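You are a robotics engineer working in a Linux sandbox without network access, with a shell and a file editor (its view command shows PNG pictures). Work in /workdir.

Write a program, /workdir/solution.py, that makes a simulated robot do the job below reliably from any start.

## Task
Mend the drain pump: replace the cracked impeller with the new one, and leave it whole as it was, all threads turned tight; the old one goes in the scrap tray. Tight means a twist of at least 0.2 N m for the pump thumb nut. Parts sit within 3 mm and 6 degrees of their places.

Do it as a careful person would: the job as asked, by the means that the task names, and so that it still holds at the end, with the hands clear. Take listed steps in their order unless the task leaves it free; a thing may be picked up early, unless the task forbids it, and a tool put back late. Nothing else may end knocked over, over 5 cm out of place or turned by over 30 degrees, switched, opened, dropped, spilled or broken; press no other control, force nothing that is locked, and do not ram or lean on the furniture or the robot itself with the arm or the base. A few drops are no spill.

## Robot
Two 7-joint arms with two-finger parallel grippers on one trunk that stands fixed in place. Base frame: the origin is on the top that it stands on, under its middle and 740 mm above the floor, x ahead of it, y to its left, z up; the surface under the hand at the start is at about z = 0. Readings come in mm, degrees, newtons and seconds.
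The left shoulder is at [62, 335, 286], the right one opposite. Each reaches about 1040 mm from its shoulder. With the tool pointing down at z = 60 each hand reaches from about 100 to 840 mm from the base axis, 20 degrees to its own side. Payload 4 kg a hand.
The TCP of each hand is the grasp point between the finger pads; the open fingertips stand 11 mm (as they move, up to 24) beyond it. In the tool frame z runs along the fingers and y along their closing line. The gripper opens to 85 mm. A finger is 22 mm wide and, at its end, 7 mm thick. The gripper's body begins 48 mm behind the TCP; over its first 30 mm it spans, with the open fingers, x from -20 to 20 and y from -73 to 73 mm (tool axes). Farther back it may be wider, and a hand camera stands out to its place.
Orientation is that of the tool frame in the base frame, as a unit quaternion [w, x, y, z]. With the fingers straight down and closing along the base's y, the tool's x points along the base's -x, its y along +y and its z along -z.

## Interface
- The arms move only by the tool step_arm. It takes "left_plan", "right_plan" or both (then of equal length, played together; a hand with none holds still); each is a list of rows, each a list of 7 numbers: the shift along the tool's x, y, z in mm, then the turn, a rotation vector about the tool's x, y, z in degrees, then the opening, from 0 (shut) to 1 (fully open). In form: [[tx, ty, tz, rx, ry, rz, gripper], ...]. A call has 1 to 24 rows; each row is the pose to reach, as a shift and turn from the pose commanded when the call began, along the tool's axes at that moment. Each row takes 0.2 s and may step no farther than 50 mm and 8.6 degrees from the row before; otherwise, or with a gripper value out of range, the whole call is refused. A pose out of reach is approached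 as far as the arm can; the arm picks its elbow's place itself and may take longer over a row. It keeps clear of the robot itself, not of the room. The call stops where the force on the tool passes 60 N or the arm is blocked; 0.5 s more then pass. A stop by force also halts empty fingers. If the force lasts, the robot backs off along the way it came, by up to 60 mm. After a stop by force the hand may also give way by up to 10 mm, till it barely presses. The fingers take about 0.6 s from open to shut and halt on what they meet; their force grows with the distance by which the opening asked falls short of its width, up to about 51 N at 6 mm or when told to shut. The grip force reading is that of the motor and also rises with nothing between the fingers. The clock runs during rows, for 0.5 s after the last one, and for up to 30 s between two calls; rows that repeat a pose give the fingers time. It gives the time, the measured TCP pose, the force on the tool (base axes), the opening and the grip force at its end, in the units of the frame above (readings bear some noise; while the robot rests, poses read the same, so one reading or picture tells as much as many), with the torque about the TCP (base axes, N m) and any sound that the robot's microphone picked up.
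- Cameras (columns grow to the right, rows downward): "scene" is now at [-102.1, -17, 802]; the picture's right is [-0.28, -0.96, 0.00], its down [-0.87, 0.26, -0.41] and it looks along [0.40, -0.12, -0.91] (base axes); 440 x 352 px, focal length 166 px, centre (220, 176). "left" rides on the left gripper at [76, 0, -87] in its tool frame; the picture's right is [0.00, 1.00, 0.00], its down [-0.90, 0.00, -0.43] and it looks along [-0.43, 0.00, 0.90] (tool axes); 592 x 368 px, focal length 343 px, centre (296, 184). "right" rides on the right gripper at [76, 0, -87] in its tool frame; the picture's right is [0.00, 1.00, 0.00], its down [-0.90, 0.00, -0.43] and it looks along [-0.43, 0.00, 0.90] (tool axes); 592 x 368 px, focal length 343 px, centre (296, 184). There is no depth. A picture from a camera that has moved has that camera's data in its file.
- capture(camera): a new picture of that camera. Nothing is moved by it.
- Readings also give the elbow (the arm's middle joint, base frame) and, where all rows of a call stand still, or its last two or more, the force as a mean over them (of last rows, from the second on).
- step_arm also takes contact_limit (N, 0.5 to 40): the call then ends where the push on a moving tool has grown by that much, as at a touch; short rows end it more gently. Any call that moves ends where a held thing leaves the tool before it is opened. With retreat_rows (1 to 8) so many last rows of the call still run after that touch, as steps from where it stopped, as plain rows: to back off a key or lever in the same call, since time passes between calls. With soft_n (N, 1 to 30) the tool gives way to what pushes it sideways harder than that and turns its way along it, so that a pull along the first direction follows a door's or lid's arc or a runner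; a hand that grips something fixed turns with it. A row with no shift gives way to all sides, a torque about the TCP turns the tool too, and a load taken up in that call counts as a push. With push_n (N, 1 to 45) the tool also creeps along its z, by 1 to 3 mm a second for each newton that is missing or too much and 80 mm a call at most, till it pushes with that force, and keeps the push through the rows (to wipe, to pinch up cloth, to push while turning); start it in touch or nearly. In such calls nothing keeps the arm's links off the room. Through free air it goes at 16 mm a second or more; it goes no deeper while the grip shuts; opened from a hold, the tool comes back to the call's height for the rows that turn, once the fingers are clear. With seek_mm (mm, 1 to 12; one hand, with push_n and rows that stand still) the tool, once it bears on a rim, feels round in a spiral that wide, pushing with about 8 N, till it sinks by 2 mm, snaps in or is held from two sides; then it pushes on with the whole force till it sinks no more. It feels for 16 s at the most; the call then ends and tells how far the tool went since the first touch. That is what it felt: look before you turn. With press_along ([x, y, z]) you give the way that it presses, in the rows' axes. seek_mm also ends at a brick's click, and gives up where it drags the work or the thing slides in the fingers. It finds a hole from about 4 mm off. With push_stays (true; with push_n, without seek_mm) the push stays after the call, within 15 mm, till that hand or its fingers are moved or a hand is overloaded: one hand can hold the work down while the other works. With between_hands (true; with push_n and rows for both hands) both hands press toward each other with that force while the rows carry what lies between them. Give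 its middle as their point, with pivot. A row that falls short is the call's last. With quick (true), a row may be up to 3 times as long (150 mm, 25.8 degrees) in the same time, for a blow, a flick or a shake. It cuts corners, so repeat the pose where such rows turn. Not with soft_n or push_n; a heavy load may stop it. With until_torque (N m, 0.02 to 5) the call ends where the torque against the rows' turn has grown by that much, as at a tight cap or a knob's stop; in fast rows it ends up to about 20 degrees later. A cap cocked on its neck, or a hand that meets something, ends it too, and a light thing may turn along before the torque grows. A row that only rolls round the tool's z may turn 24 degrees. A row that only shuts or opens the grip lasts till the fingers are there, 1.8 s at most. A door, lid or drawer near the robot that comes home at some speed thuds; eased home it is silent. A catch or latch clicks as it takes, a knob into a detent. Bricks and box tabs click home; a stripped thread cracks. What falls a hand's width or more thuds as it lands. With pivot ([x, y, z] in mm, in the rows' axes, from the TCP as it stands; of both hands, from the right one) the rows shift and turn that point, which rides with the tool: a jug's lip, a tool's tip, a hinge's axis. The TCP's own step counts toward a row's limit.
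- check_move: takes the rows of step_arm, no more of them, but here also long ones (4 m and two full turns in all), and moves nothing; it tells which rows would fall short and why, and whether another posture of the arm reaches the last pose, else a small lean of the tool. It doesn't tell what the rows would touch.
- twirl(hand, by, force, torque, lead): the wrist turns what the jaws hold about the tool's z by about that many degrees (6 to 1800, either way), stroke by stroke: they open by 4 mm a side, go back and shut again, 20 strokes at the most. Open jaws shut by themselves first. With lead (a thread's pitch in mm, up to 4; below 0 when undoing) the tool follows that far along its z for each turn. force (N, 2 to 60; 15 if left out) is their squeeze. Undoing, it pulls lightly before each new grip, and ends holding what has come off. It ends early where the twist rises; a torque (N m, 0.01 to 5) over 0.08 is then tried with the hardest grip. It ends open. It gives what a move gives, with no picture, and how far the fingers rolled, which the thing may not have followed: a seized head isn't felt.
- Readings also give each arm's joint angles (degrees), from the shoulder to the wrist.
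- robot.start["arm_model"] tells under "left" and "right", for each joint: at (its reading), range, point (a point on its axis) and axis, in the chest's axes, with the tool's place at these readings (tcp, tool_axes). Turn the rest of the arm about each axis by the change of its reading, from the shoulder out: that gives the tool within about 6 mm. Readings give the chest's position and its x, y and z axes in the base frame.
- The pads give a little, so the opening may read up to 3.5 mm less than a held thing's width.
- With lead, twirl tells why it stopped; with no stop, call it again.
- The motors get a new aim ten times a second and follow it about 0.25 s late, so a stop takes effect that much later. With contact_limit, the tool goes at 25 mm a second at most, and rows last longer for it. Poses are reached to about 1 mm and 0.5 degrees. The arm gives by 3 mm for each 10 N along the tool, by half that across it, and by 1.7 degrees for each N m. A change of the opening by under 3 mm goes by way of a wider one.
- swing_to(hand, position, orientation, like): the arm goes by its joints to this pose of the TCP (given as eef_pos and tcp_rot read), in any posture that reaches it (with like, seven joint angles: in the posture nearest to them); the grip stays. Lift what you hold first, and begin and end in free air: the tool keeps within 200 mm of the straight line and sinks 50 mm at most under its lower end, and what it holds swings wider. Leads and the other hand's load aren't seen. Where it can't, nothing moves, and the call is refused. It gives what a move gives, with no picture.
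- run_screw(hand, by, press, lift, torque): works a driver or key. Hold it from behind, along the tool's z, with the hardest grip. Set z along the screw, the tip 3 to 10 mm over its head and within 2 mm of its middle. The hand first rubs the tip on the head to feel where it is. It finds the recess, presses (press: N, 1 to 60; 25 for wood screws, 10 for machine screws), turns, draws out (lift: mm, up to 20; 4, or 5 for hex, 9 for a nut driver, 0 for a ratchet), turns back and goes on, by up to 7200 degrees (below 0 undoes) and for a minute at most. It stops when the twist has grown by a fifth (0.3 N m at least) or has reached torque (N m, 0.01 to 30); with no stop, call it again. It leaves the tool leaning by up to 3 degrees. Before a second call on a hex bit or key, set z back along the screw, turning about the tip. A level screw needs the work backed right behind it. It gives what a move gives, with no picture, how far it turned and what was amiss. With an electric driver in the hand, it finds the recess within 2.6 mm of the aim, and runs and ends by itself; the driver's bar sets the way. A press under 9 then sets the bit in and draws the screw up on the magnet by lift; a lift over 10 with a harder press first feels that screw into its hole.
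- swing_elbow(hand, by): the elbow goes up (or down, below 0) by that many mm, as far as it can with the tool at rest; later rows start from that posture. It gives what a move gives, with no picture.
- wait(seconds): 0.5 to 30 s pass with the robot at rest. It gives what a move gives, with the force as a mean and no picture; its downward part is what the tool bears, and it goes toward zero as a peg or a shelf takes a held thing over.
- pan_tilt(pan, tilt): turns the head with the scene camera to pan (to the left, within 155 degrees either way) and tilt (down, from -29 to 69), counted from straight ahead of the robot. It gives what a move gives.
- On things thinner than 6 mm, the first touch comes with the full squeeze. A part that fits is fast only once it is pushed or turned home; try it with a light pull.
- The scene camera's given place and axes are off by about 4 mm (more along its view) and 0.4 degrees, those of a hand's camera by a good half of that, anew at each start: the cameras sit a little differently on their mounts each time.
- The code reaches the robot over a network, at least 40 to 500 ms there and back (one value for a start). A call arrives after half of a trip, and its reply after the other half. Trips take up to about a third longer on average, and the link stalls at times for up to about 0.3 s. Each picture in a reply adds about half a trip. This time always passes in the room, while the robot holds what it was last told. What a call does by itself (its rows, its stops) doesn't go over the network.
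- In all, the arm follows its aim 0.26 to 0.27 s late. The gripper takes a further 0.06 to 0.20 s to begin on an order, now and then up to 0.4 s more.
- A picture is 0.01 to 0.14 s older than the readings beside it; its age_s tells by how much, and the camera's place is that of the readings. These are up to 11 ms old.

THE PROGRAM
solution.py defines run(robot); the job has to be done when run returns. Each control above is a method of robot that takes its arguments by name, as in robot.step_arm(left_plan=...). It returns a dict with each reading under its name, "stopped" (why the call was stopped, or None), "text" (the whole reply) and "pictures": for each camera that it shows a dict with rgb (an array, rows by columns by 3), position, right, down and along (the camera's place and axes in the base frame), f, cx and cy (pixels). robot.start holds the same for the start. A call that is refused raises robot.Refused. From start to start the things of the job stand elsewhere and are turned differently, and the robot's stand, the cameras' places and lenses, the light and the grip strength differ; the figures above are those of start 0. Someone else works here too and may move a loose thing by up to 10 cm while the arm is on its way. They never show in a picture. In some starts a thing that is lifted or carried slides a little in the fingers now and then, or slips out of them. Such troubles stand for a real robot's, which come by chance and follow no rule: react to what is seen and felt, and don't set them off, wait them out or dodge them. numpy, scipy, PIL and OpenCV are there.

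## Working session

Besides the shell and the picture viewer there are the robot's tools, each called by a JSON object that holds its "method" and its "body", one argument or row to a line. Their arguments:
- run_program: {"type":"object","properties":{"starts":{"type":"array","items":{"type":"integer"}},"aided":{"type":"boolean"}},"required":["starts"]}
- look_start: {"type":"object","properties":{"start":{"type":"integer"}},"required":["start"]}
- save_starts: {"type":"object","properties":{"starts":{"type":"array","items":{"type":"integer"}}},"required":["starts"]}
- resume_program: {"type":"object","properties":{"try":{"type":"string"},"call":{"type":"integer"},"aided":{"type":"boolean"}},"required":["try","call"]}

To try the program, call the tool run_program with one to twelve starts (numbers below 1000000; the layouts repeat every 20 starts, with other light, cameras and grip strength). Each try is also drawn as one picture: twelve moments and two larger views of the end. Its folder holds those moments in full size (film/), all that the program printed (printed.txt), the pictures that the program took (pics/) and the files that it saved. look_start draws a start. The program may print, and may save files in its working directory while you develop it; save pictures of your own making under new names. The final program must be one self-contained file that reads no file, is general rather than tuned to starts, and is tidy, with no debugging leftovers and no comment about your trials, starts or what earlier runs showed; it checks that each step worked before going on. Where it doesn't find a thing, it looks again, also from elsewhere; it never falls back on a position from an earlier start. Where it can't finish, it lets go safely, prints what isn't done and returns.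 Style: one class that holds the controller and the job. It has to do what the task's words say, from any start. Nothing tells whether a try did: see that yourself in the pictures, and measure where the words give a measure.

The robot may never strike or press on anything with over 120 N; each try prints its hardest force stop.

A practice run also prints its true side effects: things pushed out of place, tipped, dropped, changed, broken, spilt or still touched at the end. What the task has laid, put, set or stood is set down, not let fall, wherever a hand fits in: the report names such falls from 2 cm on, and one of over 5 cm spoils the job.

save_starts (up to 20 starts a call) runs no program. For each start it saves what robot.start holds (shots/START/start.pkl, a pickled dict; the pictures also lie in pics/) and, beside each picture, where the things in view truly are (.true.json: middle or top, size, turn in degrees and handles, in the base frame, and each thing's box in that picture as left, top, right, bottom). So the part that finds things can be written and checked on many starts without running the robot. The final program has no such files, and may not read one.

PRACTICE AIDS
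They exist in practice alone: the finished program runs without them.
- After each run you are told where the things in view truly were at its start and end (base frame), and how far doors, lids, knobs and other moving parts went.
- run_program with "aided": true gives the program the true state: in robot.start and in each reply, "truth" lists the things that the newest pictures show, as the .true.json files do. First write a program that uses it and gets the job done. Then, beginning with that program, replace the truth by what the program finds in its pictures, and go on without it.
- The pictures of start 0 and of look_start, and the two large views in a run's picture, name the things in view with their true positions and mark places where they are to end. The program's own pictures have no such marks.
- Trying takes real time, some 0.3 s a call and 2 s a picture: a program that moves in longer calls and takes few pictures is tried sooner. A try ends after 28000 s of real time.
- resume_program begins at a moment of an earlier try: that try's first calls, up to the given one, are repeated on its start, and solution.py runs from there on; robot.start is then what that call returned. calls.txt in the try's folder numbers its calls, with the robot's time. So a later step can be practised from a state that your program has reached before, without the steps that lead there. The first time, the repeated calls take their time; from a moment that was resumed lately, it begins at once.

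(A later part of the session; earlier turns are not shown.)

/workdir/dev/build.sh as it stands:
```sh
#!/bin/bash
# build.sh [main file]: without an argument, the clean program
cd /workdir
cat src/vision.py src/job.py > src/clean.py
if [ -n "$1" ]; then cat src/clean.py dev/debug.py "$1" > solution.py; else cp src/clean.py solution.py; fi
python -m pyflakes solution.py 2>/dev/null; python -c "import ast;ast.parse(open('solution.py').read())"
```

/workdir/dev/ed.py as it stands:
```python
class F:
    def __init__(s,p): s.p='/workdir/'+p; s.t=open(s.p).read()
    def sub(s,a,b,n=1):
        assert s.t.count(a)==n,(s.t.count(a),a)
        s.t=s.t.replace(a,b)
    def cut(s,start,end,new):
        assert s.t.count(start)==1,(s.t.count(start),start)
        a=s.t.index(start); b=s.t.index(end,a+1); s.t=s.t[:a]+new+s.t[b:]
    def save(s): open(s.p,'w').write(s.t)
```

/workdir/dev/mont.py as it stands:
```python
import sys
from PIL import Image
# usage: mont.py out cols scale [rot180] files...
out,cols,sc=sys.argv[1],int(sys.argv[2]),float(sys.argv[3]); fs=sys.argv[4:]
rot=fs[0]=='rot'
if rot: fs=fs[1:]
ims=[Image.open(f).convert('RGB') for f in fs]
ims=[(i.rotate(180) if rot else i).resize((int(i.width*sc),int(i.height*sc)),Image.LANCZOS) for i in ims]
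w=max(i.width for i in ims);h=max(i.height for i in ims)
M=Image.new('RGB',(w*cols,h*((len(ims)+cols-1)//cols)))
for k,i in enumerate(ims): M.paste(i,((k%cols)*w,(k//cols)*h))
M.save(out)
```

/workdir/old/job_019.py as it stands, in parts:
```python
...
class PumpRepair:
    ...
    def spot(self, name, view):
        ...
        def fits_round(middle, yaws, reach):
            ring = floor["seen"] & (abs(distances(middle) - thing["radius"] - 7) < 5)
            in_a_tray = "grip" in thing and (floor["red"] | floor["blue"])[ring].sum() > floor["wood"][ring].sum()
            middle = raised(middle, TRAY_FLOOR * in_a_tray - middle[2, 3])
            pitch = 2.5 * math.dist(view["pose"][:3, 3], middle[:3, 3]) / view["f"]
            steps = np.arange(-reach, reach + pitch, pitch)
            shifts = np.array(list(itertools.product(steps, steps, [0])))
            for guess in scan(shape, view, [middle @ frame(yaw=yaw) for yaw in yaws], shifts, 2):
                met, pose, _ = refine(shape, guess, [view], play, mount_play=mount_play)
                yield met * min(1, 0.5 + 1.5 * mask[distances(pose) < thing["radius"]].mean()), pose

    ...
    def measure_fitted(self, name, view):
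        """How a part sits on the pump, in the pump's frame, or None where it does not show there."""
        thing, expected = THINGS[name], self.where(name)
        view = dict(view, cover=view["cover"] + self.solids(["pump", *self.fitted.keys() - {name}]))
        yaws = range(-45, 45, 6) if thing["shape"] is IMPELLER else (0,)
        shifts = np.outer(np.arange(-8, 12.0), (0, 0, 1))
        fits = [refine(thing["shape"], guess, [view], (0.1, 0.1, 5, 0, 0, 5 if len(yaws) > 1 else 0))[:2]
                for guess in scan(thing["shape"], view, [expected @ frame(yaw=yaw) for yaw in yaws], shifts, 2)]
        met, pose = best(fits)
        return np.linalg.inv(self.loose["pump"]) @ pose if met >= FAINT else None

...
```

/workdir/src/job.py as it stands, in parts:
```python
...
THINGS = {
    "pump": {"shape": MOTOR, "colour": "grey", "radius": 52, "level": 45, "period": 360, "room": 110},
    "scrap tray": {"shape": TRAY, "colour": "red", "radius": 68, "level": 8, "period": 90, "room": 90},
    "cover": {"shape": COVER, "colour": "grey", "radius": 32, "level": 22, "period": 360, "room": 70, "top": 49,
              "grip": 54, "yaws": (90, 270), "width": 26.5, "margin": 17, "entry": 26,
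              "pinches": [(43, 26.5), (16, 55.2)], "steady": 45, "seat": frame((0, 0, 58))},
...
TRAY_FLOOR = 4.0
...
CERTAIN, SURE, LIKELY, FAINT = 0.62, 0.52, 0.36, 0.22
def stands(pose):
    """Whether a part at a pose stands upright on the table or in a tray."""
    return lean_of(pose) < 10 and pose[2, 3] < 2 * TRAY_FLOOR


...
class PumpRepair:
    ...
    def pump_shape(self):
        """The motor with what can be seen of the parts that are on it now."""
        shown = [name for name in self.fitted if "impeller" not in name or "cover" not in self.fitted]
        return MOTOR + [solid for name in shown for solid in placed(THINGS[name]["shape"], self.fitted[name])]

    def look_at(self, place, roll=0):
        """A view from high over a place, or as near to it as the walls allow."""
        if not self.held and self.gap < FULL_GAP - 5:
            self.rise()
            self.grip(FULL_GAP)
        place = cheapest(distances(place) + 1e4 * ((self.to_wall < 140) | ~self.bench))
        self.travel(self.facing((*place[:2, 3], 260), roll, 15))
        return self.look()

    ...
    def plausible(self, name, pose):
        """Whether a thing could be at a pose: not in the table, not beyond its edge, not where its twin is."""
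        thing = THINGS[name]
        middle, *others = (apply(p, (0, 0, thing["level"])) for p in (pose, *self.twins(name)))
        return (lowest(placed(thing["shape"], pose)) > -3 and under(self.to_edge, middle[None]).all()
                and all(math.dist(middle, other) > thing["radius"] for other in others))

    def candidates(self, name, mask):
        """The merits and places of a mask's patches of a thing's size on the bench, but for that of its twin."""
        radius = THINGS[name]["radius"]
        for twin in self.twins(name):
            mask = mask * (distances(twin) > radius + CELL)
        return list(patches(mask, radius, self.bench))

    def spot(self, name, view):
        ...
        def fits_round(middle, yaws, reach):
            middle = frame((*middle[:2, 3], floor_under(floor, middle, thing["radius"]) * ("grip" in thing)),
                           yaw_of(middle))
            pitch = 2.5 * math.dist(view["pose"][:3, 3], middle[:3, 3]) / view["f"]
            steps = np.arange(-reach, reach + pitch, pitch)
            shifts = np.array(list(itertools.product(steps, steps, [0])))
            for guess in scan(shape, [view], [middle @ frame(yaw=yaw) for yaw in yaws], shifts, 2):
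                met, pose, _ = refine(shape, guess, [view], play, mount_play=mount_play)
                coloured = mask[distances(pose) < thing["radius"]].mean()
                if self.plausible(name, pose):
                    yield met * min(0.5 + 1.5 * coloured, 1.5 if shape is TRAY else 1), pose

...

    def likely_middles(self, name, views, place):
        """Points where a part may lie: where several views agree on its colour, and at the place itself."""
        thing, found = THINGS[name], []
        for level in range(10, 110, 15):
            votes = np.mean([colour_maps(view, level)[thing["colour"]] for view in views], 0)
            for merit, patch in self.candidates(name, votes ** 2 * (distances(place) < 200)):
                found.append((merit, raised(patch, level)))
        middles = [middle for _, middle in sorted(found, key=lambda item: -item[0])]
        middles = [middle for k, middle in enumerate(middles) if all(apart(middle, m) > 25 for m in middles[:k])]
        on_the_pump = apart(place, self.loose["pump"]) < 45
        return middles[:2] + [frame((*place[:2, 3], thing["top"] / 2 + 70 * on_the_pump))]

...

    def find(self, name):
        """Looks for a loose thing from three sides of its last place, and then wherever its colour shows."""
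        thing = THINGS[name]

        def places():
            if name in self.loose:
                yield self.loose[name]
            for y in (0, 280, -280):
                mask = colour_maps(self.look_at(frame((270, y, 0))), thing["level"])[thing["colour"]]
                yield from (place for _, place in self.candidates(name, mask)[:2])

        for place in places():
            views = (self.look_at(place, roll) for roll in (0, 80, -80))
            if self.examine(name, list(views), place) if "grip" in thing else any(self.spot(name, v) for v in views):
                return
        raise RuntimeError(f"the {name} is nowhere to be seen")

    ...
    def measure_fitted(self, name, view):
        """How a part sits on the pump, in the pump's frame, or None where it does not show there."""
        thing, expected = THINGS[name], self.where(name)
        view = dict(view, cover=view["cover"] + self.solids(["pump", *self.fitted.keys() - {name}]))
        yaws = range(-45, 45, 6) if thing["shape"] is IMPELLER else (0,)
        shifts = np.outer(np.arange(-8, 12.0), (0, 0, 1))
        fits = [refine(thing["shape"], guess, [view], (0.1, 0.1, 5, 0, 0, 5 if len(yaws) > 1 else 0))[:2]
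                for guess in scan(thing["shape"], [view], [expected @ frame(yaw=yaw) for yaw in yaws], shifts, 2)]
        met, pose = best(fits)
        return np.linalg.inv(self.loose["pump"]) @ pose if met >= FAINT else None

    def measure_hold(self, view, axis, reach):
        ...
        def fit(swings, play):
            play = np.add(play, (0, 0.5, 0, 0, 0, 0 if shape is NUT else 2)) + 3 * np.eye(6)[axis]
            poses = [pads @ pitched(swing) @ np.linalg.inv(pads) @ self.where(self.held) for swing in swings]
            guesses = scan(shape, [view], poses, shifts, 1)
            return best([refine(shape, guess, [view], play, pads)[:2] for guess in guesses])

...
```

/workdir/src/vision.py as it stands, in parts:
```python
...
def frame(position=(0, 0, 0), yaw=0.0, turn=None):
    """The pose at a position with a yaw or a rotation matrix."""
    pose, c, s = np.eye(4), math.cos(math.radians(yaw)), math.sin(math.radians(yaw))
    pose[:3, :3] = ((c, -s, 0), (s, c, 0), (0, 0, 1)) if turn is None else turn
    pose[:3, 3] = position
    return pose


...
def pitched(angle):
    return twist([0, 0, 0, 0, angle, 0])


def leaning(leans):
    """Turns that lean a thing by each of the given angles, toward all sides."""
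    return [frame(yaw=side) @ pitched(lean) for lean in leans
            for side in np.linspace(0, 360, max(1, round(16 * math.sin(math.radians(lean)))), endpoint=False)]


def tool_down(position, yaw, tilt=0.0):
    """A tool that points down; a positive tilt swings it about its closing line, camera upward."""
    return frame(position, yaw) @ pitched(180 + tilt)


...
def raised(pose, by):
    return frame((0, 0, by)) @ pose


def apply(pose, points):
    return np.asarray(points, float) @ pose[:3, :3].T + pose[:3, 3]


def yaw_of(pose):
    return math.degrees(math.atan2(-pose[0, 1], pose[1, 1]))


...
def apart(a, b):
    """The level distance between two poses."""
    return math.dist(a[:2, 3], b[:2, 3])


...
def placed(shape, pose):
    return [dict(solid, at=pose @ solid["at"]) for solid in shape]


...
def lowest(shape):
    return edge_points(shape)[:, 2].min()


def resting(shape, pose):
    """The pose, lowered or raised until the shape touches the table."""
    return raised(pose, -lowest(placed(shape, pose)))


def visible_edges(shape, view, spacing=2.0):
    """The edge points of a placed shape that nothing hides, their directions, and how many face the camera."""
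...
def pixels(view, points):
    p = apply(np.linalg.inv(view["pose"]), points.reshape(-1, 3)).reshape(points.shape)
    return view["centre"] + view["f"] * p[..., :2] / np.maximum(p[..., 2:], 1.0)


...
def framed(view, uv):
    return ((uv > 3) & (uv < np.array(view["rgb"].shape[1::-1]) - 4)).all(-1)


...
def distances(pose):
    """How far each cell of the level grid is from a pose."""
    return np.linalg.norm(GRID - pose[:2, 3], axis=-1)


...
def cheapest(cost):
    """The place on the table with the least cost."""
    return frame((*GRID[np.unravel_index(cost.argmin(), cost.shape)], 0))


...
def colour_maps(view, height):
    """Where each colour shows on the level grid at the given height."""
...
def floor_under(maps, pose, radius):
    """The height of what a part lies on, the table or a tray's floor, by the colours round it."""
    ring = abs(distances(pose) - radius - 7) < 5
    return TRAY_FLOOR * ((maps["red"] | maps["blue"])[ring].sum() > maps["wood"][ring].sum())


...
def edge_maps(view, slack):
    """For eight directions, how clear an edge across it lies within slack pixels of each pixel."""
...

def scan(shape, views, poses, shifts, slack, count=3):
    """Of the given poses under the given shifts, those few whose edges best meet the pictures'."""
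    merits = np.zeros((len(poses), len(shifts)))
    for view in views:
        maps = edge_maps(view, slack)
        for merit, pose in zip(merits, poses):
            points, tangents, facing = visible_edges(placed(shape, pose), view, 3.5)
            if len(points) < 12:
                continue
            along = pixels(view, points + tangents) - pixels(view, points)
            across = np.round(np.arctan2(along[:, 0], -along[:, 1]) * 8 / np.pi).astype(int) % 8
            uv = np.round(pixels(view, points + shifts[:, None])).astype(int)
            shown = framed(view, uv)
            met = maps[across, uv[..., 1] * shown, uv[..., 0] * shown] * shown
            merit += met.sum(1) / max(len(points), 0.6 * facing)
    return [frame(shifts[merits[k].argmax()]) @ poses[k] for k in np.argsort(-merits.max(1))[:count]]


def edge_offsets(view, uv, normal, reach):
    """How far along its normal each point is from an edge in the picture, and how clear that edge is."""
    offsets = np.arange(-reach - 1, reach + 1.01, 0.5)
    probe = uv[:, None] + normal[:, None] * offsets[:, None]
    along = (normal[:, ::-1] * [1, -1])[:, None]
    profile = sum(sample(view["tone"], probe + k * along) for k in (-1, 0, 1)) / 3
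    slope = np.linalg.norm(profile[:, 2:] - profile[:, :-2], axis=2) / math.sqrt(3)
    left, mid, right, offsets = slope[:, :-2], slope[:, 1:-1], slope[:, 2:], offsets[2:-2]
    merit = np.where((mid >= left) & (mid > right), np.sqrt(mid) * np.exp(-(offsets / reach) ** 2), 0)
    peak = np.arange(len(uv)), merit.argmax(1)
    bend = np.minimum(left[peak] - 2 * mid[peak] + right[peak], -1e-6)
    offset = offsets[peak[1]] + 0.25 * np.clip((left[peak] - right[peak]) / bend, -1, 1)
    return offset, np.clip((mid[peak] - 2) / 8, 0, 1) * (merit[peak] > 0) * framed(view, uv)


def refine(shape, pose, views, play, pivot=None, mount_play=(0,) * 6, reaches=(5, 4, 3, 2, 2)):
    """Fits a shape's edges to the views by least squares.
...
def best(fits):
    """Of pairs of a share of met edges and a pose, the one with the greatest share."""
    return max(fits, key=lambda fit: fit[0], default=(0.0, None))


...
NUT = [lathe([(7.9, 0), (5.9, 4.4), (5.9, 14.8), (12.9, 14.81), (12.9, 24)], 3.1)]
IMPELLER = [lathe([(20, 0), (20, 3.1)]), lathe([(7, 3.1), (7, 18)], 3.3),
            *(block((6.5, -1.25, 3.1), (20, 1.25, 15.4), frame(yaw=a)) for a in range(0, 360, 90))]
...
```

```bash
cd /workdir/runs/024_start4 && grep -E "examine|UPSET|righting|!!!!|#[0-9]+ s|NO PLAN|lower short" log.txt | cut -c1-250
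```

```text
 445.3  UPSET new impeller [105]
 458.0    pic 3 examine new impeller True met 0.86 of 56 [0.86 0.86 0.86 0.86] (160.6 37.3 0.0 y-117.6 l0.0) lean 0 TRUE [161.0, 37.0] z0.0 yaw 153.0 tilt 0 25.6s
 458.0  !!!! upset failed no way to upset
 495.5      pic 6 examine new impeller True met 0.84 of 56 [0.82 0.82 0.81 0.81] (160.6 37.3 0.0 y-117.4 l0.0) lean 0 TRUE [161.0, 37.0] z0.0 yaw 153.0 tilt 0 26.6s
 495.5  !!!! new impeller True
 495.5  UPSET second nut [90, 175]
 533.5    pic 9 examine second nut True met 0.87 of 4 [0.82 0.54 0.53] (254.9 -10.4 0.0 y-0.0 l0.0) lean 0 TRUE [255.0, -11.0] z0.0 yaw 29.0 tilt 0 0.6s
 549.8  lower short 1.4 (253.6 -23.0 33.5 y90.0 l44.8)
 551.0  !!!! upset failed the fingers did not get hold of the second nut
 567.7      pic 12 examine second nut True met 0.81 of 4 [0.77 0.52 0.51] (267.3 81.0 0.0 y-0.1 l0.0) lean 0 TRUE [268.0, 77.0] z0.0 yaw 29.0 tilt 0 0.6s
 567.7  !!!! second nut True
 567.7  UPSET cover [100]
 579.7    pic 15 examine cover True met 0.70 of 8 [0.66 0.63 0.58 0.53] (321.5 78.1 0.0 y59.6 l0.0) lean 0 TRUE [334.0, 70.0] z0.0 yaw 60.0 tilt 0 10.3s
 605.0  lower short -1.6 (324.7 69.6 51.3 y104.5 l45.3)
 627.8    #353 step_arm {'contact_limit': 5.0} [338.4, -191.3, 43.6] F [0.4, -0.9, 2.5] T 0.01 gap 25.4 q [101, 62, 23, 90, 54, 45, -134] elb [-8, -39, 477] ["stopped in row 7 (left hand): the force on the tool changed by as much as was asked; the co
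 629.8    lower short 11.3 (338.4 -191.3 43.6 y-179.6 l55.1)
 649.0      pic 20 examine cover False met 0.45 of 96 [0.42 0.37 0.37 0.37] (390.9 -192.4 44.8 y-170.0 l0.0) lean 0 TRUE [381.0, -189.0] z-20.0 yaw 74.0 tilt 90 947.7s
 691.9      #373 swing_elbow {'hand': 'left', 'by': 150} [99.2, -97.9, 260.5] F [0.8, -0.1, -0.7] T -0.01 gap 85.3 q [67, 19, -9, 94, -13, 67, 94] elb [120, 201, 682] 
 694.9      pic 24 examine cover False met 0.25 of 96 [0.23 0.21 0.2  0.19] (390.9 -192.4 44.8 y-170.0 l0.0) lean 0 TRUE [381.0, -189.0] z-20.0 yaw 74.0 tilt 90 637.7s
 736.1      pic 27 examine cover False met 0.31 of 96 [0.29 0.28 0.27 0.26] (390.9 -192.4 44.8 y-170.0 l0.0) lean 0 TRUE [381.0, -189.0] z-20.0 yaw 74.0 tilt 90 661.7s
 772.4  !!!! Trouble: the left hand did not get where it was sent (None)
 785.9      pic 31 examine cover False met 0.46 of 96 [0.43 0.39 0.39 0.38] (390.9 -192.4 44.8 y-170.0 l0.0) lean 0 TRUE [381.0, -189.0] z-20.0 yaw 74.0 tilt 90 957.4s
 831.1      #400 swing_elbow {'hand': 'left', 'by': 150} [98.8, -99.4, 259.2] F [-0.1, -0.1, -1.2] T 0.0 gap 85.3 q [57, 21, -23, 94, -8, 66, 89] elb [145, 210, 679] 
 833.4      pic 35 examine cover False met 0.25 of 96 [0.24 0.24 0.24 0.23] (390.9 -192.4 44.8 y-170.0 l0.0) lean 0 TRUE [381.0, -189.0] z-20.0 yaw 74.0 tilt 90 739.9s
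 874.6      pic 38 examine cover False met 0.30 of 96 [0.3  0.26 0.26 0.25] (390.9 -192.4 44.8 y-170.0 l0.0) lean 0 TRUE [381.0, -189.0] z-20.0 yaw 74.0 tilt 90 741.3s
 910.7  !!!! Trouble: the left hand did not get where it was sent (None)
 924.7      pic 42 examine cover True met 0.60 of 96 [0.47 0.44 0.41 0.37] (402.9 -201.1 28.7 y160.7 l88.8) lean 89 TRUE [381.0, -189.0] z-20.0 yaw 74.0 tilt 90 935.9s
 924.7    righting cover ('left', '(354.1 -186.4 41.1 y163.3 l35.0)', 'camz 0.57', 26.5, '(321.0 -15.0 11.0 y56.1 l22.5)', 'lean 23') 0.3s
 989.5      #440 step_arm {'contact_limit': 5.0} [315.9, -6.5, 62.6] F [0.1, -0.5, -0.3] T -0.02 gap 25.6 q [40, 59, -29, 74, 23, 85, -12] elb [338, 102, 505] ["stopped in row 6 (left hand): the force on the tool changed by as much as was asked; the 
 991.3      lower short 11.5 (315.9 -6.5 62.6 y119.6 l31.8)
1006.6      pic 47 examine cover True met 0.70 of 8 [0.67 0.63 0.58 0.52] (315.7 -5.6 0.0 y43.6 l0.0) lean 0 TRUE [326.0, -17.0] z0.0 yaw 44.0 tilt 0 9.7s
1006.6  !!!! cover True
1006.6  UPSET cracked impeller [105]
1023.8    lower short -3.1 (149.8 -118.4 110.9 y75.0 l0.1)
1043.5    #472 step_arm {'contact_limit': 5.0} [338.5, -201.3, 29.6] F [-0.2, 0.8, 0.0] T -0.01 gap 25.0 q [55, 56, -15, 71, 15, 54, 3] elb [268, 48, 519] ["stopped in row 6 (left hand): the force on the tool changed by as much as was asked; the comm
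1045.4    lower short 12.9 (338.5 -201.3 29.6 y104.7 l0.4)
1062.2    pic 54 examine cracked impeller True met 0.74 of 8 [0.68 0.67 0.66 0.65] (338.3 -200.6 0.0 y59.3 l0.0) lean 0 TRUE [339.0, -201.0] z0.0 yaw -30.0 tilt 0 1.2s
1062.2  !!!! upset failed no way to upset
1075.3      pic 57 examine cracked impeller True met 0.70 of 8 [0.69 0.66 0.64 0.64] (338.2 -200.5 0.0 y59.3 l0.0) lean 0 TRUE [339.0, -201.0] z0.0 yaw -30.0 tilt 0 1.2s
1075.3  !!!! cracked impeller True
1075.3  UPSET first nut [80]
1087.5    pic 60 examine first nut True met 0.86 of 4 [0.83 0.57 0.55] (303.3 -123.3 0.0 y0.0 l0.0) lean 0 TRUE [303.0, -124.0] z0.0 yaw 66.0 tilt 0 0.6s
1099.8  lower short -1.4 (290.2 -123.0 80.7 y179.9 l44.9)
1103.4  #506 step_arm {'contact_limit': 5.0} [290.0, -121.9, 36.6] F [-0.1, 0.9, 2.1] T -0.05 gap 39.5 q [103, 54, 22, 106, 54, 34, -137] elb [-12, -3, 535] ["stopped in row 14 (left hand): the force on the tool changed by as much as was asked; the c
1107.0  lower short 4.5 (290.0 -121.9 36.6 y179.8 l45.0)
1127.1    #520 step_arm {'contact_limit': 5.0} [346.3, 68.2, 30.3] F [0.7, 0.4, 0.6] T 0.01 gap 25.5 q [46, 56, -19, 90, 33, 74, 9] elb [306, 86, 524] ["stopped in row 6 (left hand): the force on the tool changed by as much as was asked; the commande
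1128.8    lower short 12.6 (346.3 68.2 30.3 y89.8 l35.1)
1146.9      pic 65 examine first nut True met 0.65 of 16 [0.62 0.41 0.4  0.38] (343.7 99.1 12.2 y-88.0 l87.2) lean 87 TRUE [344.0, 87.0] z-3.0 yaw 0.0 tilt 90 1.5s
1146.9    righting first nut ('left', '(344.8 69.4 27.9 y92.0 l35.0)', 'camz -0.57', 25.6, '(408.0 -249.0 0.0 y-0.1 l0.0)', 'lean 0') 0.1s
1183.7      #555 step_arm {'contact_limit': 5.0} [393.1, -250.3, 30.6] F [-0.2, 0.1, 0.6] T -0.02 gap 25.2 q [99, 70, 35, 75, 31, 40, -110] elb [8, -60, 431] ["stopped in row 6 (left hand): the force on the tool changed by as much as was asked; the c
1185.5      lower short 12.4 (393.1 -250.3 30.6 y179.9 l52.2)
1204.3      pic 70 examine first nut True met 0.81 of 4 [0.79 0.55 0.53] (409.1 -249.0 0.0 y0.1 l0.0) lean 0 TRUE [408.0, -250.0] z0.0 yaw 75.0 tilt 0 0.5s
1204.3  !!!! first nut True
1206.3  #569 swing_to {'hand': 'left'} [328.5, 219.1, 725.7] F [-0.4, -0.5, 0.4] T 0.02 gap 85.1 q [22, -16, 1, 52, -1, 98, 2] elb [-47, 379, 691] 
1210.8  !!!! END real 6128 s, cpu 5706 s, pics 70 calls 569
```

View /workdir/runs/024_start4/film.png

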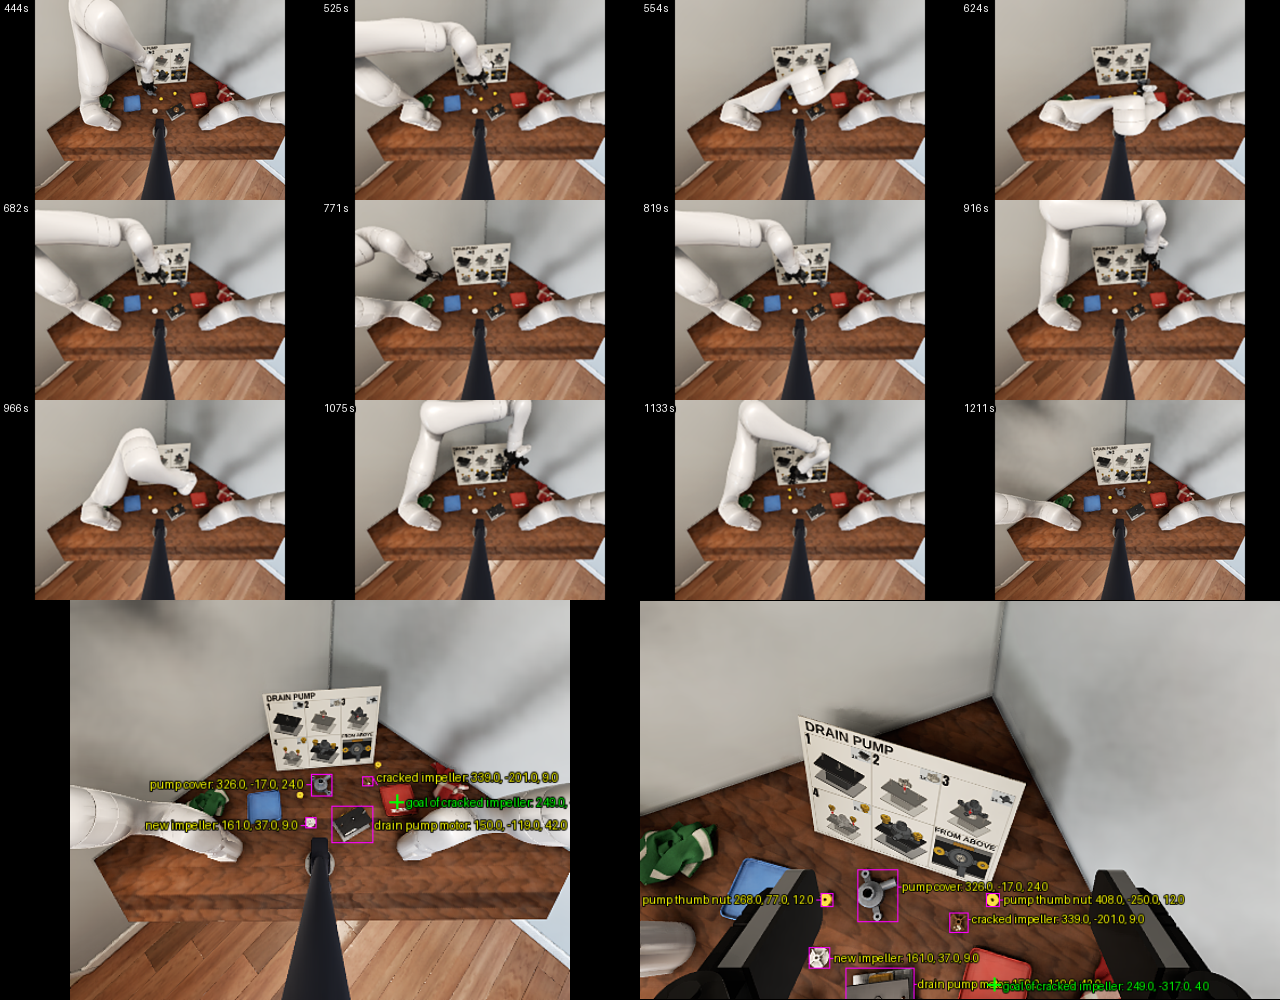

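```bash
cd /workdir/runs/024_start4 && ls examine_*; sed -n '/^ *736\.1/,/^ *775/p' log.txt | cut -c1-250; grep -nE "^ *38[0-4]\b" calls.txt | head; head -3 calls.txt; awk 'NR>=379 && NR<=386' calls.txt | cut -c1-400; cat /workdir/dev/t11.py | sed -n 12,30p
```

```text
examine_003.pkl
examine_006.pkl
examine_009.pkl
examine_012.pkl
examine_015.pkl
examine_020.pkl
examine_024.pkl
examine_027.pkl
examine_031.pkl
examine_035.pkl
examine_038.pkl
examine_042.pkl
examine_047.pkl
examine_054.pkl
examine_057.pkl
examine_060.pkl
examine_065.pkl
examine_070.pkl
 736.1      pic 27 examine cover False met 0.31 of 96 [0.29 0.28 0.27 0.26] (390.9 -192.4 44.8 y-170.0 l0.0) lean 0 TRUE [381.0, -189.0] z-20.0 yaw 74.0 tilt 90 661.7s
 772.4  !!!! Trouble: the left hand did not get where it was sent (None)
 772.4  > free_the_hand left #383
 773.2  > stand_up cover left #384
 773.2    > find cover left #384
 785.9      pic 31 examine cover False met 0.46 of 96 [0.43 0.39 0.39 0.38] (390.9 -192.4 44.8 y-170.0 l0.0) lean 0 TRUE [381.0, -189.0] z-20.0 yaw 74.0 tilt 90 957.4s
 831.1      #400 swing_elbow {'hand': 'left', 'by': 150} [98.8, -99.4, 259.2] F [-0.1, -0.1, -1.2] T 0.0 gap 85.3 q [57, 21, -23, 94, -8, 66, 89] elb [145, 210, 679] 
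 833.4      pic 35 examine cover False met 0.25 of 96 [0.24 0.24 0.24 0.23] (390.9 -192.4 44.8 y-170.0 l0.0) lean 0 TRUE [381.0, -189.0] z-20.0 yaw 74.0 tilt 90 739.9s
 874.6      pic 38 examine cover False met 0.30 of 96 [0.3  0.26 0.26 0.25] (390.9 -192.4 44.8 y-170.0 l0.0) lean 0 TRUE [381.0, -189.0] z-20.0 yaw 74.0 tilt 90 741.3s
 910.7  !!!! Trouble: the left hand did not get where it was sent (None)
 910.7  > free_the_hand left #410
 911.5  > stand_up cover left #411
 911.5    > find cover left #411
 924.7      pic 42 examine cover True met 0.60 of 96 [0.47 0.44 0.41 0.37] (402.9 -201.1 28.7 y160.7 l88.8) lean 89 TRUE [381.0, -189.0] z-20.0 yaw 74.0 tilt 90 935.9s
 924.7    free place cover [321. -15.]
 924.7    righting cover ('left', '(354.1 -186.4 41.1 y163.3 l35.0)', 'camz 0.57', 26.5, '(321.0 -15.0 11.0 y56.1 l22.5)', 'lean 23') 0.3s
 974.1    pic 43 hold 0 cover  no fit [35.15 -0.24 39.54] (402.9 -201.1 28.7 y160.7 l88.8) TRUE [382.0, -188.0] z-20.0 yaw 74.0 tilt 90 0.0s
 975.8    > put 0 left #430
 987.0      pic 44 hold 2 cover  no fit [35.15 -0.24 39.54] (321.5 -16.2 18.3 y55.9 l22.6) TRUE [326.0, -15.0] z0.0 yaw 47.0 tilt 23 0.0s
 989.5      #440 step_arm {'contact_limit': 5.0} [315.9, -6.5, 62.6] F [0.1, -0.5, -0.3] T -0.02 gap 25.6 q [40, 59, -29, 74, 23, 85, -12] elb [338, 102, 505] ["stopped in row 6 (left hand): the force on the tool changed by as much as was asked; the 
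 991.3      lower short 11.5 (315.9 -6.5 62.6 y119.6 l31.8)
 993.9    > find cover left #442
1006.6      pic 47 examine cover True met 0.70 of 8 [0.67 0.63 0.58 0.52] (315.7 -5.6 0.0 y43.6 l0.0) lean 0 TRUE [326.0, -17.0] z0.0 yaw 44.0 tilt 0 9.7s
1006.6  !!!! cover True
1006.6  UPSET cracked impeller [105]
1006.6  > pick cracked impeller left #450
1020.6    pic 48 spot pump True met 0.71 of 3 [0.65 0.48] (149.4 -118.8 0.0 y-60.3 l0.0) TRUE [150.0, -119.0] z0.0 yaw -60.0 tilt 0 0.3s
1020.6    pic 48 fitted cracked impeller met 0.77 of 3 [0.77 0.57] (-0.1 -0.1 59.9 y-0.0 l0.0) TRUE [149.0, -119.0] z60.0 yaw -60.0 tilt 0
1023.8    lower short -3.1 (149.8 -118.4 110.9 y75.0 l0.1)
1023.8    pic 49 spot pump True met 0.59 of 3 [0.48 0.35] (149.5 -119.4 0.0 y-60.4 l0.0) TRUE [150.0, -119.0] z0.0 yaw -60.0 tilt 0 0.3s
1023.8    pic 49 fitted cracked impeller met 0.61 of 3 [0.6  0.43] (-0.2 -0.2 60.4 y-0.1 l0.0) TRUE [149.0, -119.0] z60.0 yaw -60.0 tilt 0
1029.8    pic 50 hold 2 cracked impeller  met 0.58 of 4 [0.57 0.51 0.5 ] [-0.   -0.01 28.85] (149.6 -119.1 60.4 y-60.5 l0.4) TRUE [150.0, -119.0] z60.0 yaw -60.0 tilt 0 0.2s
1031.7  free place cracked impeller [ 339. -201.]
1031.7  > put 0 left #463
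1040.8    pic 51 hold 2 cracked impeller  met 0.45 of 4 [0.41 0.37 0.37] [-0.   0.  28.7] (339.4 -201.9 7.4 y-29.4 l0.4) TRUE [339.0, -202.0] z7.0 yaw -30.0 tilt 1 0.2s
1043.5    #472 step_arm {'contact_limit': 5.0} [338.5, -201.3, 29.6] F [-0.2, 0.8, 0.0] T -0.01 gap 25.0 q [55, 56, -15, 71, 15, 54, 3] elb [268, 48, 519] ["stopped in row 6 (left hand): the force on the tool changed by as much as was asked; the comm
1045.4    lower short 12.9 (338.5 -201.3 29.6 y104.7 l0.4)
1048.5  > find cracked impeller left #474
1062.2    pic 54 examine cracked impeller True met 0.74 of 8 [0.68 0.67 0.66 0.65] (338.3 -200.6 0.0 y59.3 l0.0) lean 0 TRUE [339.0, -201.0] z0.0 yaw -30.0 tilt 0 1.2s
1062.2  free place cracked impeller [ 378. -165.]
1062.2  !!!! upset failed no way to upset
1062.2  > free_the_hand left #484
1064.4  STEP () #485
1064.4  > stand_up cracked impeller left #485
1064.4    > find cracked impeller left #485
1075.3      pic 57 examine cracked impeller True met 0.70 of 8 [0.69 0.66 0.64 0.64] (338.2 -200.5 0.0 y59.3 l0.0) lean 0 TRUE [339.0, -201.0] z0.0 yaw -30.0 tilt 0 1.2s
1075.3  !!!! cracked impeller True
1075.3  UPSET first nut [80]
1075.3  > find first nut left #491
1087.5    pic 60 examine first nut True met 0.86 of 4 [0.83 0.57 0.55] (303.3 -123.3 0.0 y0.0 l0.0) lean 0 TRUE [303.0, -124.0] z0.0 yaw 66.0 tilt 0 0.6s
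1087.5  free place first nut [ 348. -114.]
1099.8  lower short -1.4 (290.2 -123.0 80.7 y179.9 l44.9)
1103.4  #506 step_arm {'contact_limit': 5.0} [290.0, -121.9, 36.6] F [-0.1, 0.9, 2.1] T -0.05 gap 39.5 q [103, 54, 22, 106, 54, 34, -137] elb [-12, -3, 535] ["stopped in row 14 (left hand): the force on the tool changed by as much as was asked; the c
1107.0  lower short 4.5 (290.0 -121.9 36.6 y179.8 l45.0)
1108.2  pic 61 hold 0 first nut  no fit [-16.5    1.35  35.41] (303.3 -123.3 -0.0 y0.0 l0.0) TRUE [303.0, -122.0] z0.0 yaw 66.0 tilt 1 0.0s
1110.0  > put 0 left #509
1124.6    pic 62 hold 2 first nut  no fit [-16.5    1.35  35.41] (346.0 102.7 18.8 y-90.0 l80.0) TRUE [347.0, 90.0] z2.0 yaw -3.0 tilt 80 0.0s
1127.1    #520 step_arm {'contact_limit': 5.0} [346.3, 68.2, 30.3] F [0.7, 0.4, 0.6] T 0.01 gap 25.5 q [46, 56, -19, 90, 33, 74, 9] elb [306, 86, 524] ["stopped in row 6 (left hand): the force on the tool changed by as much as was asked; the commande
1128.8    lower short 12.6 (346.3 68.2 30.3 y89.8 l35.1)
1131.4  STEP () #522
1131.4  > stand_up first nut left #522
1131.4    > find first nut left #522
1146.9      pic 65 examine first nut True met 0.65 of 16 [0.62 0.41 0.4  0.38] (343.7 99.1 12.2 y-88.0 l87.2) lean 87 TRUE [344.0, 87.0] z-3.0 yaw 0.0 tilt 90 1.5s
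1146.9    free place first nut [ 348. -114.]
1146.9    righting first nut ('left', '(344.8 69.4 27.9 y92.0 l35.0)', 'camz -0.57', 25.6, '(408.0 -249.0 0.0 y-0.1 l0.0)', 'lean 0') 0.1s
1164.8    pic 66 hold 0 first nut  no fit [-14.69  -0.86  30.2 ] (343.7 99.1 12.2 y-88.0 l87.2) TRUE [343.0, 87.0] z-3.0 yaw 1.0 tilt 90 0.0s
1166.5    > put 0 left #544
1181.2      pic 67 hold 2 first nut  no fit [-14.69  -0.86  30.2 ] (408.1 -248.7 8.2 y-0.2 l0.3) TRUE [408.0, -249.0] z8.0 yaw 75.0 tilt 3 0.0s
1183.7      #555 step_arm {'contact_limit': 5.0} [393.1, -250.3, 30.6] F [-0.2, 0.1, 0.6] T -0.02 gap 25.2 q [99, 70, 35, 75, 31, 40, -110] elb [8, -60, 431] ["stopped in row 6 (left hand): the force on the tool changed by as much as was asked; the c
1185.5      lower short 12.4 (393.1 -250.3 30.6 y179.9 l52.2)
1188.1    > find first nut left #557
1204.3      pic 70 examine first nut True met 0.81 of 4 [0.79 0.55 0.53] (409.1 -249.0 0.0 y0.1 l0.0) lean 0 TRUE [408.0, -250.0] z0.0 yaw 75.0 tilt 0 0.5s
1204.3  !!!! first nut True
1204.3  STEP ('left',) #567
1206.3  #569 swing_to {'hand': 'left'} [328.5, 219.1, 725.7] F [-0.4, -0.5, 0.4] T 0.02 gap 85.1 q [22, -16, 1, 52, -1, 98, 2] elb [-47, 379, 691] 
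1210.8  !!!! END real 6128 s, cpu 5706 s, pics 70 calls 569
380:380 736.2 s capture
381:381 770.8 s step_arm
382:382 770.9 s capture
383:383 772.4 s step_arm
384:384 773.2 s step_arm
1 1.2 s step_arm
2 8.7 s swing_to
3 9.7 s step_arm
379 736.1 s step_arm
380 736.2 s capture
381 770.8 s step_arm
382 770.9 s capture
383 772.4 s step_arm
384 773.2 s step_arm
385 777.4 s step_arm
386 777.5 s capture
    for v in views: v['rgb']=v['rgb'].astype(np.float32); v['tone']=16*np.sqrt(v['rgb']+8)
    j=PumpRepair.__new__(PumpRepair); j.__dict__.update(d); j.free=np.full(GRID.shape[:2],200.)
    return j,name,views,place,truth
def test(f,rename=None,plan=True):
    j,name,views,place,truth=case(f)
    if rename: name=rename; j.fallen.add(name)
    t=time.time(); ok=j.examine(name,views,place); p=j.loose[name]
    c=apply(p,(0,0,THINGS[name]['top']/2))
    tr=min(truth[N.get(name,name)],key=lambda x:math.dist(x['centre'],c))
    print(f[-24:],name,ok,c,'lean %.0f'%lean_of(p),'TRUE',tr['centre'],tr['tilt'],np.array([(m*100,lean_of(q)) for m,q in sorted(LAST,key=lambda x:-x[0])[:5]]).astype(int).tolist(),len(LAST),'%.1fs'%(time.time()-t))
    if plan and ok and not stands(p):
        t=time.time(); r=j.plan(name,j.pinches(name))
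        if r:
            h,aim,w,goal=r; rel=goal@np.linalg.inv(p)@aim
            tl=lambda T:math.degrees(math.atan2(T[2,0],-T[2,2]))
            print('     plan',h,aim[:3,3],'tilt %.0f roll %.0f'%(tl(aim),j.roll(h,aim)),w,'->',rel[:3,3],'tilt %.0f roll %.0f lean %.0f'%(tl(rel),j.roll(h,rel),lean_of(goal)),'%.1fs'%(time.time()-t))
        else: print('     no plan')
    return j
if __name__=='__main__':
```

```bash
cd /workdir/runs/024_start4 && python /workdir/dev/mont.py /tmp/a.png 2 0.6 fit_020_examine_cover.jpg fit_031_examine_cover.jpg fit_042_examine_cover.jpg fit_024_examine_cover.jpg
```

```text
(no output)
```

View /tmp/a.png

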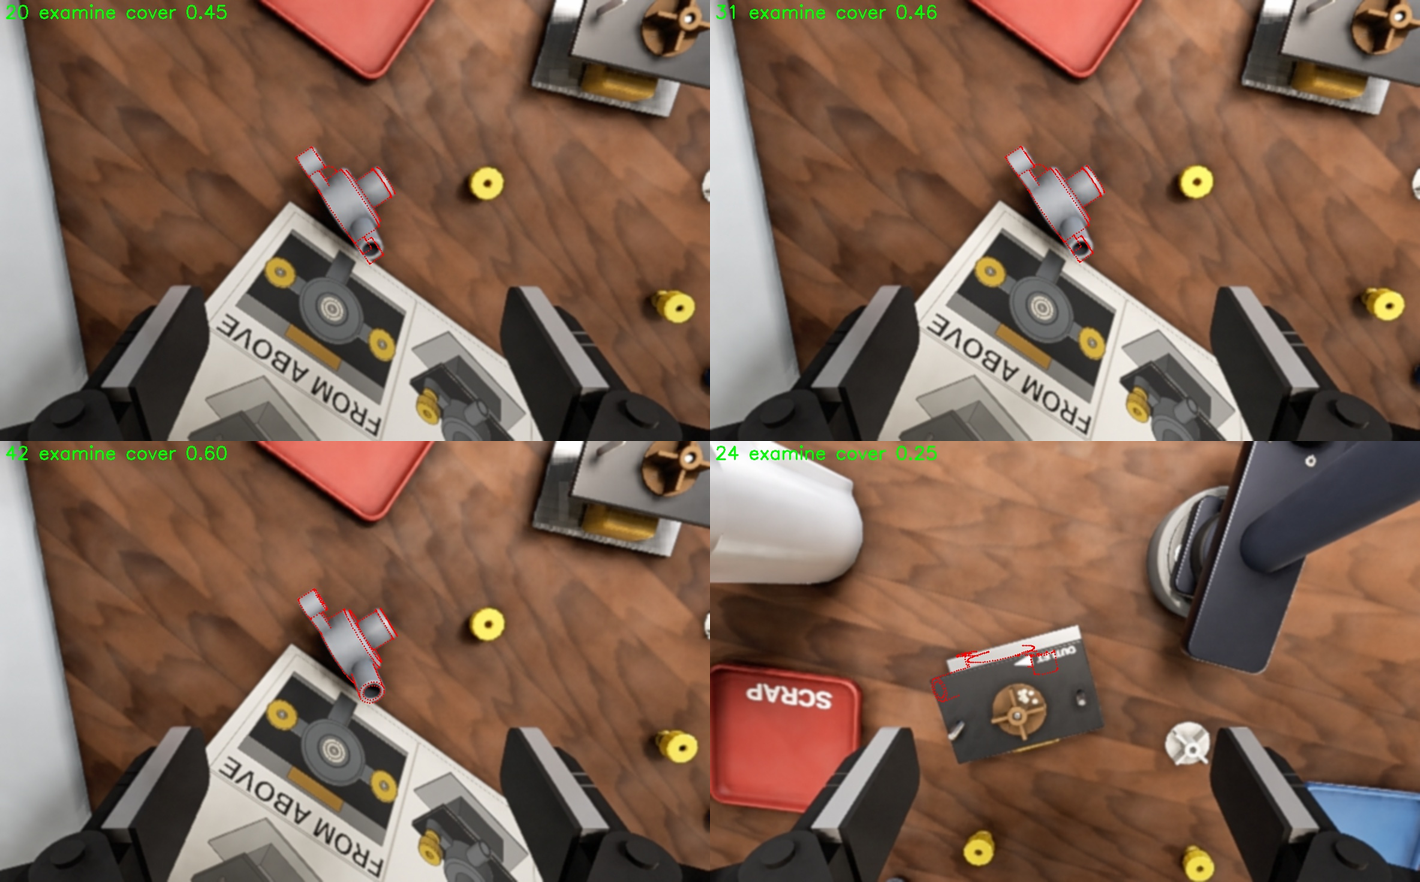

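```bash
cd /workdir/dev && cat > /tmp/e6.py <<'EOF'
from ed import F
v=F('src/vision.py')
v.cut('def leaning(leans):','def tool_down(','')
v.cut('def scan(shape','def edge_offsets(','''def edges_met(view, maps, points, tangents, shifts):
    """For each shift of some edge points, how many of them meet an edge of the picture."""
    along = pixels(view, points + tangents) - pixels(view, points)
    across = np.round(np.arctan2(along[:, 0], -along[:, 1]) * 8 / np.pi).astype(int) % 8
    uv = np.round(pixels(view, points + shifts[:, None])).astype(int)
    shown = framed(view, uv)
    return (maps[across, uv[..., 1] * shown, uv[..., 0] * shown] * shown).sum(1)


def scan(shape, view, poses, shifts, slack):
    """Of the given poses under the given shifts, the three whose edges best meet the picture's."""
    maps, merits = edge_maps(view, slack), np.zeros((len(poses), len(shifts)))
    for merit, pose in zip(merits, poses):
        points, tangents, facing = visible_edges(placed(shape, pose), view, 3.5)
        if len(points) >= 12:
            merit += edges_met(view, maps, points, tangents, shifts) / max(len(points), 0.6 * facing)
    return [frame(shifts[merits[k].argmax()]) @ poses[k] for k in np.argsort(-merits.max(1))[:3]]


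def tumble(shape, views, rests, place, shifts):
    """The same from several views high above, for a shape that lies near a place in one of some ways, at any yaw."""
    maps, found = [edge_maps(view, 3) for view in views], []
    for rest in rests:
        points, tangents, _ = visible_edges(placed(shape, rest), {"pose": frame((0, 0, 330)), "cover": []}, 3.5)
        for pose in (place @ frame(yaw=yaw) for yaw in range(0, 360, 12)):
            merits = sum(edges_met(view, edges, apply(pose, points), tangents @ pose[:3, :3].T, shifts)
                         for view, edges in zip(views, maps)) / len(points)
            found.append((merits.max(), frame(shifts[merits.argmax()]) @ pose @ rest))
    poses = []
    for _, pose in sorted(found, key=lambda item: -item[0]):
        if all(np.abs(pose - other)[:3, 2:].max() > 0.2 for other in poses):
            poses.append(pose)
        if len(poses) == 6:
            break
    return poses


''')
v.save()
j=F('src/job.py')
j.sub('scan(shape, [view], [middle','scan(shape, view, [middle')
j.sub('scan(thing["shape"], [view], [expected','scan(thing["shape"], view, [expected')
j.sub('scan(shape, [view], poses, shifts, 1)','scan(shape, view, poses, shifts, 1)')
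j.cut('    def likely_middles(','    def find(','''    def likely_places(self, name, views, place):
        """Places where a part may lie: where several views agree on its colour, and the given place itself."""
        thing, found = THINGS[name], []
        for level in range(10, 110, 15):
            votes = np.mean([colour_maps(view, level)[thing["colour"]] for view in views], 0)
            near = (distances(place) < 200) & (distances(self.loose["pump"]) < (80 if level > 55 else math.inf))
            found += self.candidates(name, votes ** 2 * near)
        places = [patch for _, patch in sorted(found, key=lambda item: -item[0])]
        places = [patch for k, patch in enumerate(places) if all(apart(patch, other) > 25 for other in places[:k])]
        return places[:2] + [frame((*place[:2, 3], 0))]

    def examine(self, name, views, place):
        """Measures a part near a place from several views, however it lies; tells if it was there."""
        thing, shape = THINGS[name], THINGS[name]["shape"]
        places, from_middle = self.likely_places(name, views, place), frame((0, 0, -thing["top"] / 2))
        views = [dict(view, cover=view["cover"] + placed(self.pump_shape(), self.loose["pump"])) for view in views]
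        steps, fits = np.arange(-0.7, 0.71, 3.5 / thing["radius"]) * thing["radius"], []
        play = (9, 9, 9, 9, 9, 0 if shape is NUT else 9)
        for leans, place in itertools.product(((0, 180), (90, 122, 135), (18, 36, 54, 70, 106, 150, 165)), places):
            rests = [resting(shape, pitched(lean) @ frame(yaw=spin) @ from_middle) for lean in leans
                     for spin in (range(0, thing["period"], 15) if lean % 180 and shape is not NUT else [0])]
            floors = (1, 58, 66, 74, 82, 90) if apart(place, self.loose["pump"]) < 60 else (1,)
            for pose in tumble(shape, views, rests, place, np.array(list(itertools.product(steps, steps, floors)))):
                for reaches in ((8, 7, 6, 5, 4), (4, 3, 2, 2)):
                    met, pose, _ = refine(shape, pose, views, play, pose @ np.linalg.inv(from_middle), reaches=reaches)
                fits.append((met * self.plausible(name, pose), pose))
            if best(fits)[0] > (CERTAIN if shape is IMPELLER or shape is NUT else SURE):
                break
        met, pose = best(fits)
        if met >= LIKELY:
            pose = frame(pose[:3, 3], yaw_of(pose)) if stands(pose) else pose
            floor = floor_under(colour_maps(views[0], TRAY_FLOOR), pose @ np.linalg.inv(from_middle), thing["radius"])
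            gap = lowest(placed(shape, pose)) - floor
            self.loose[name] = raised(pose, -gap) if gap < 6 else pose
        return met >= LIKELY

''')
j.sub('''        place = cheapest(distances(place) + 1e4 * ((self.to_wall < 140) | ~self.bench))
''','''        cramped = (self.to_wall < 140) | ~self.bench | (distances(frame(self.shoulder[self.hand])) < 290)
        place = cheapest(distances(place) + 1e4 * cramped)
''')
j.save()
t=F('dev/t11.py')
t.cut("    if plan and ok","    return j\nif","")
t.sub("Pool(3)","Pool(2)")
t.sub("j.free=np.full","j.misses=[]; j.free=np.full")
t.save()
EOF
PYTHONPATH=. python /tmp/e6.py; cd .. && dev/build.sh; cd dev; OMP_NUM_THREADS=1 timeout 570 python t11.py 024_start4 023_start4 | cut -c1-220
```

```text
4_start4/examine_003.pkl new impeller True [160.6  37.2   9. ] lean 0 TRUE [161.0, 37.0, 9.0] 0 [[73, 0], [70, 1], [42, 9], [0, 177]] 4 1.1s
4_start4/examine_006.pkl new impeller True [160.6  37.2   9. ] lean 0 TRUE [161.0, 37.0, 9.0] 0 [[70, 0], [53, 1], [40, 4], [0, 176]] 4 1.1s
4_start4/examine_009.pkl second nut True [255.3 -10.1  12. ] lean 0 TRUE [255.0, -11.0, 12.0] 0 [[84, 1], [55, 172], [53, 172]] 3 0.6s
4_start4/examine_012.pkl second nut True [268.   77.8  12. ] lean 0 TRUE [268.0, 77.0, 12.0] 0 [[81, 0], [79, 8], [52, 177]] 3 0.6s
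4_start4/examine_015.pkl cover True [321.5  78.1  24.5] lean 0 TRUE [334.0, 70.0, 24.0] 0 [[70, 0], [48, 1], [43, 0], [21, 164], [0, 177]] 6 2.3s
4_start4/examine_020.pkl cover True [ 379.7 -194.    28.1] lean 90 TRUE [381.0, -189.0, 42.0] 90 [[67, 89], [63, 88], [58, 89], [42, 87], [23, 175]] 24 26.6s
```

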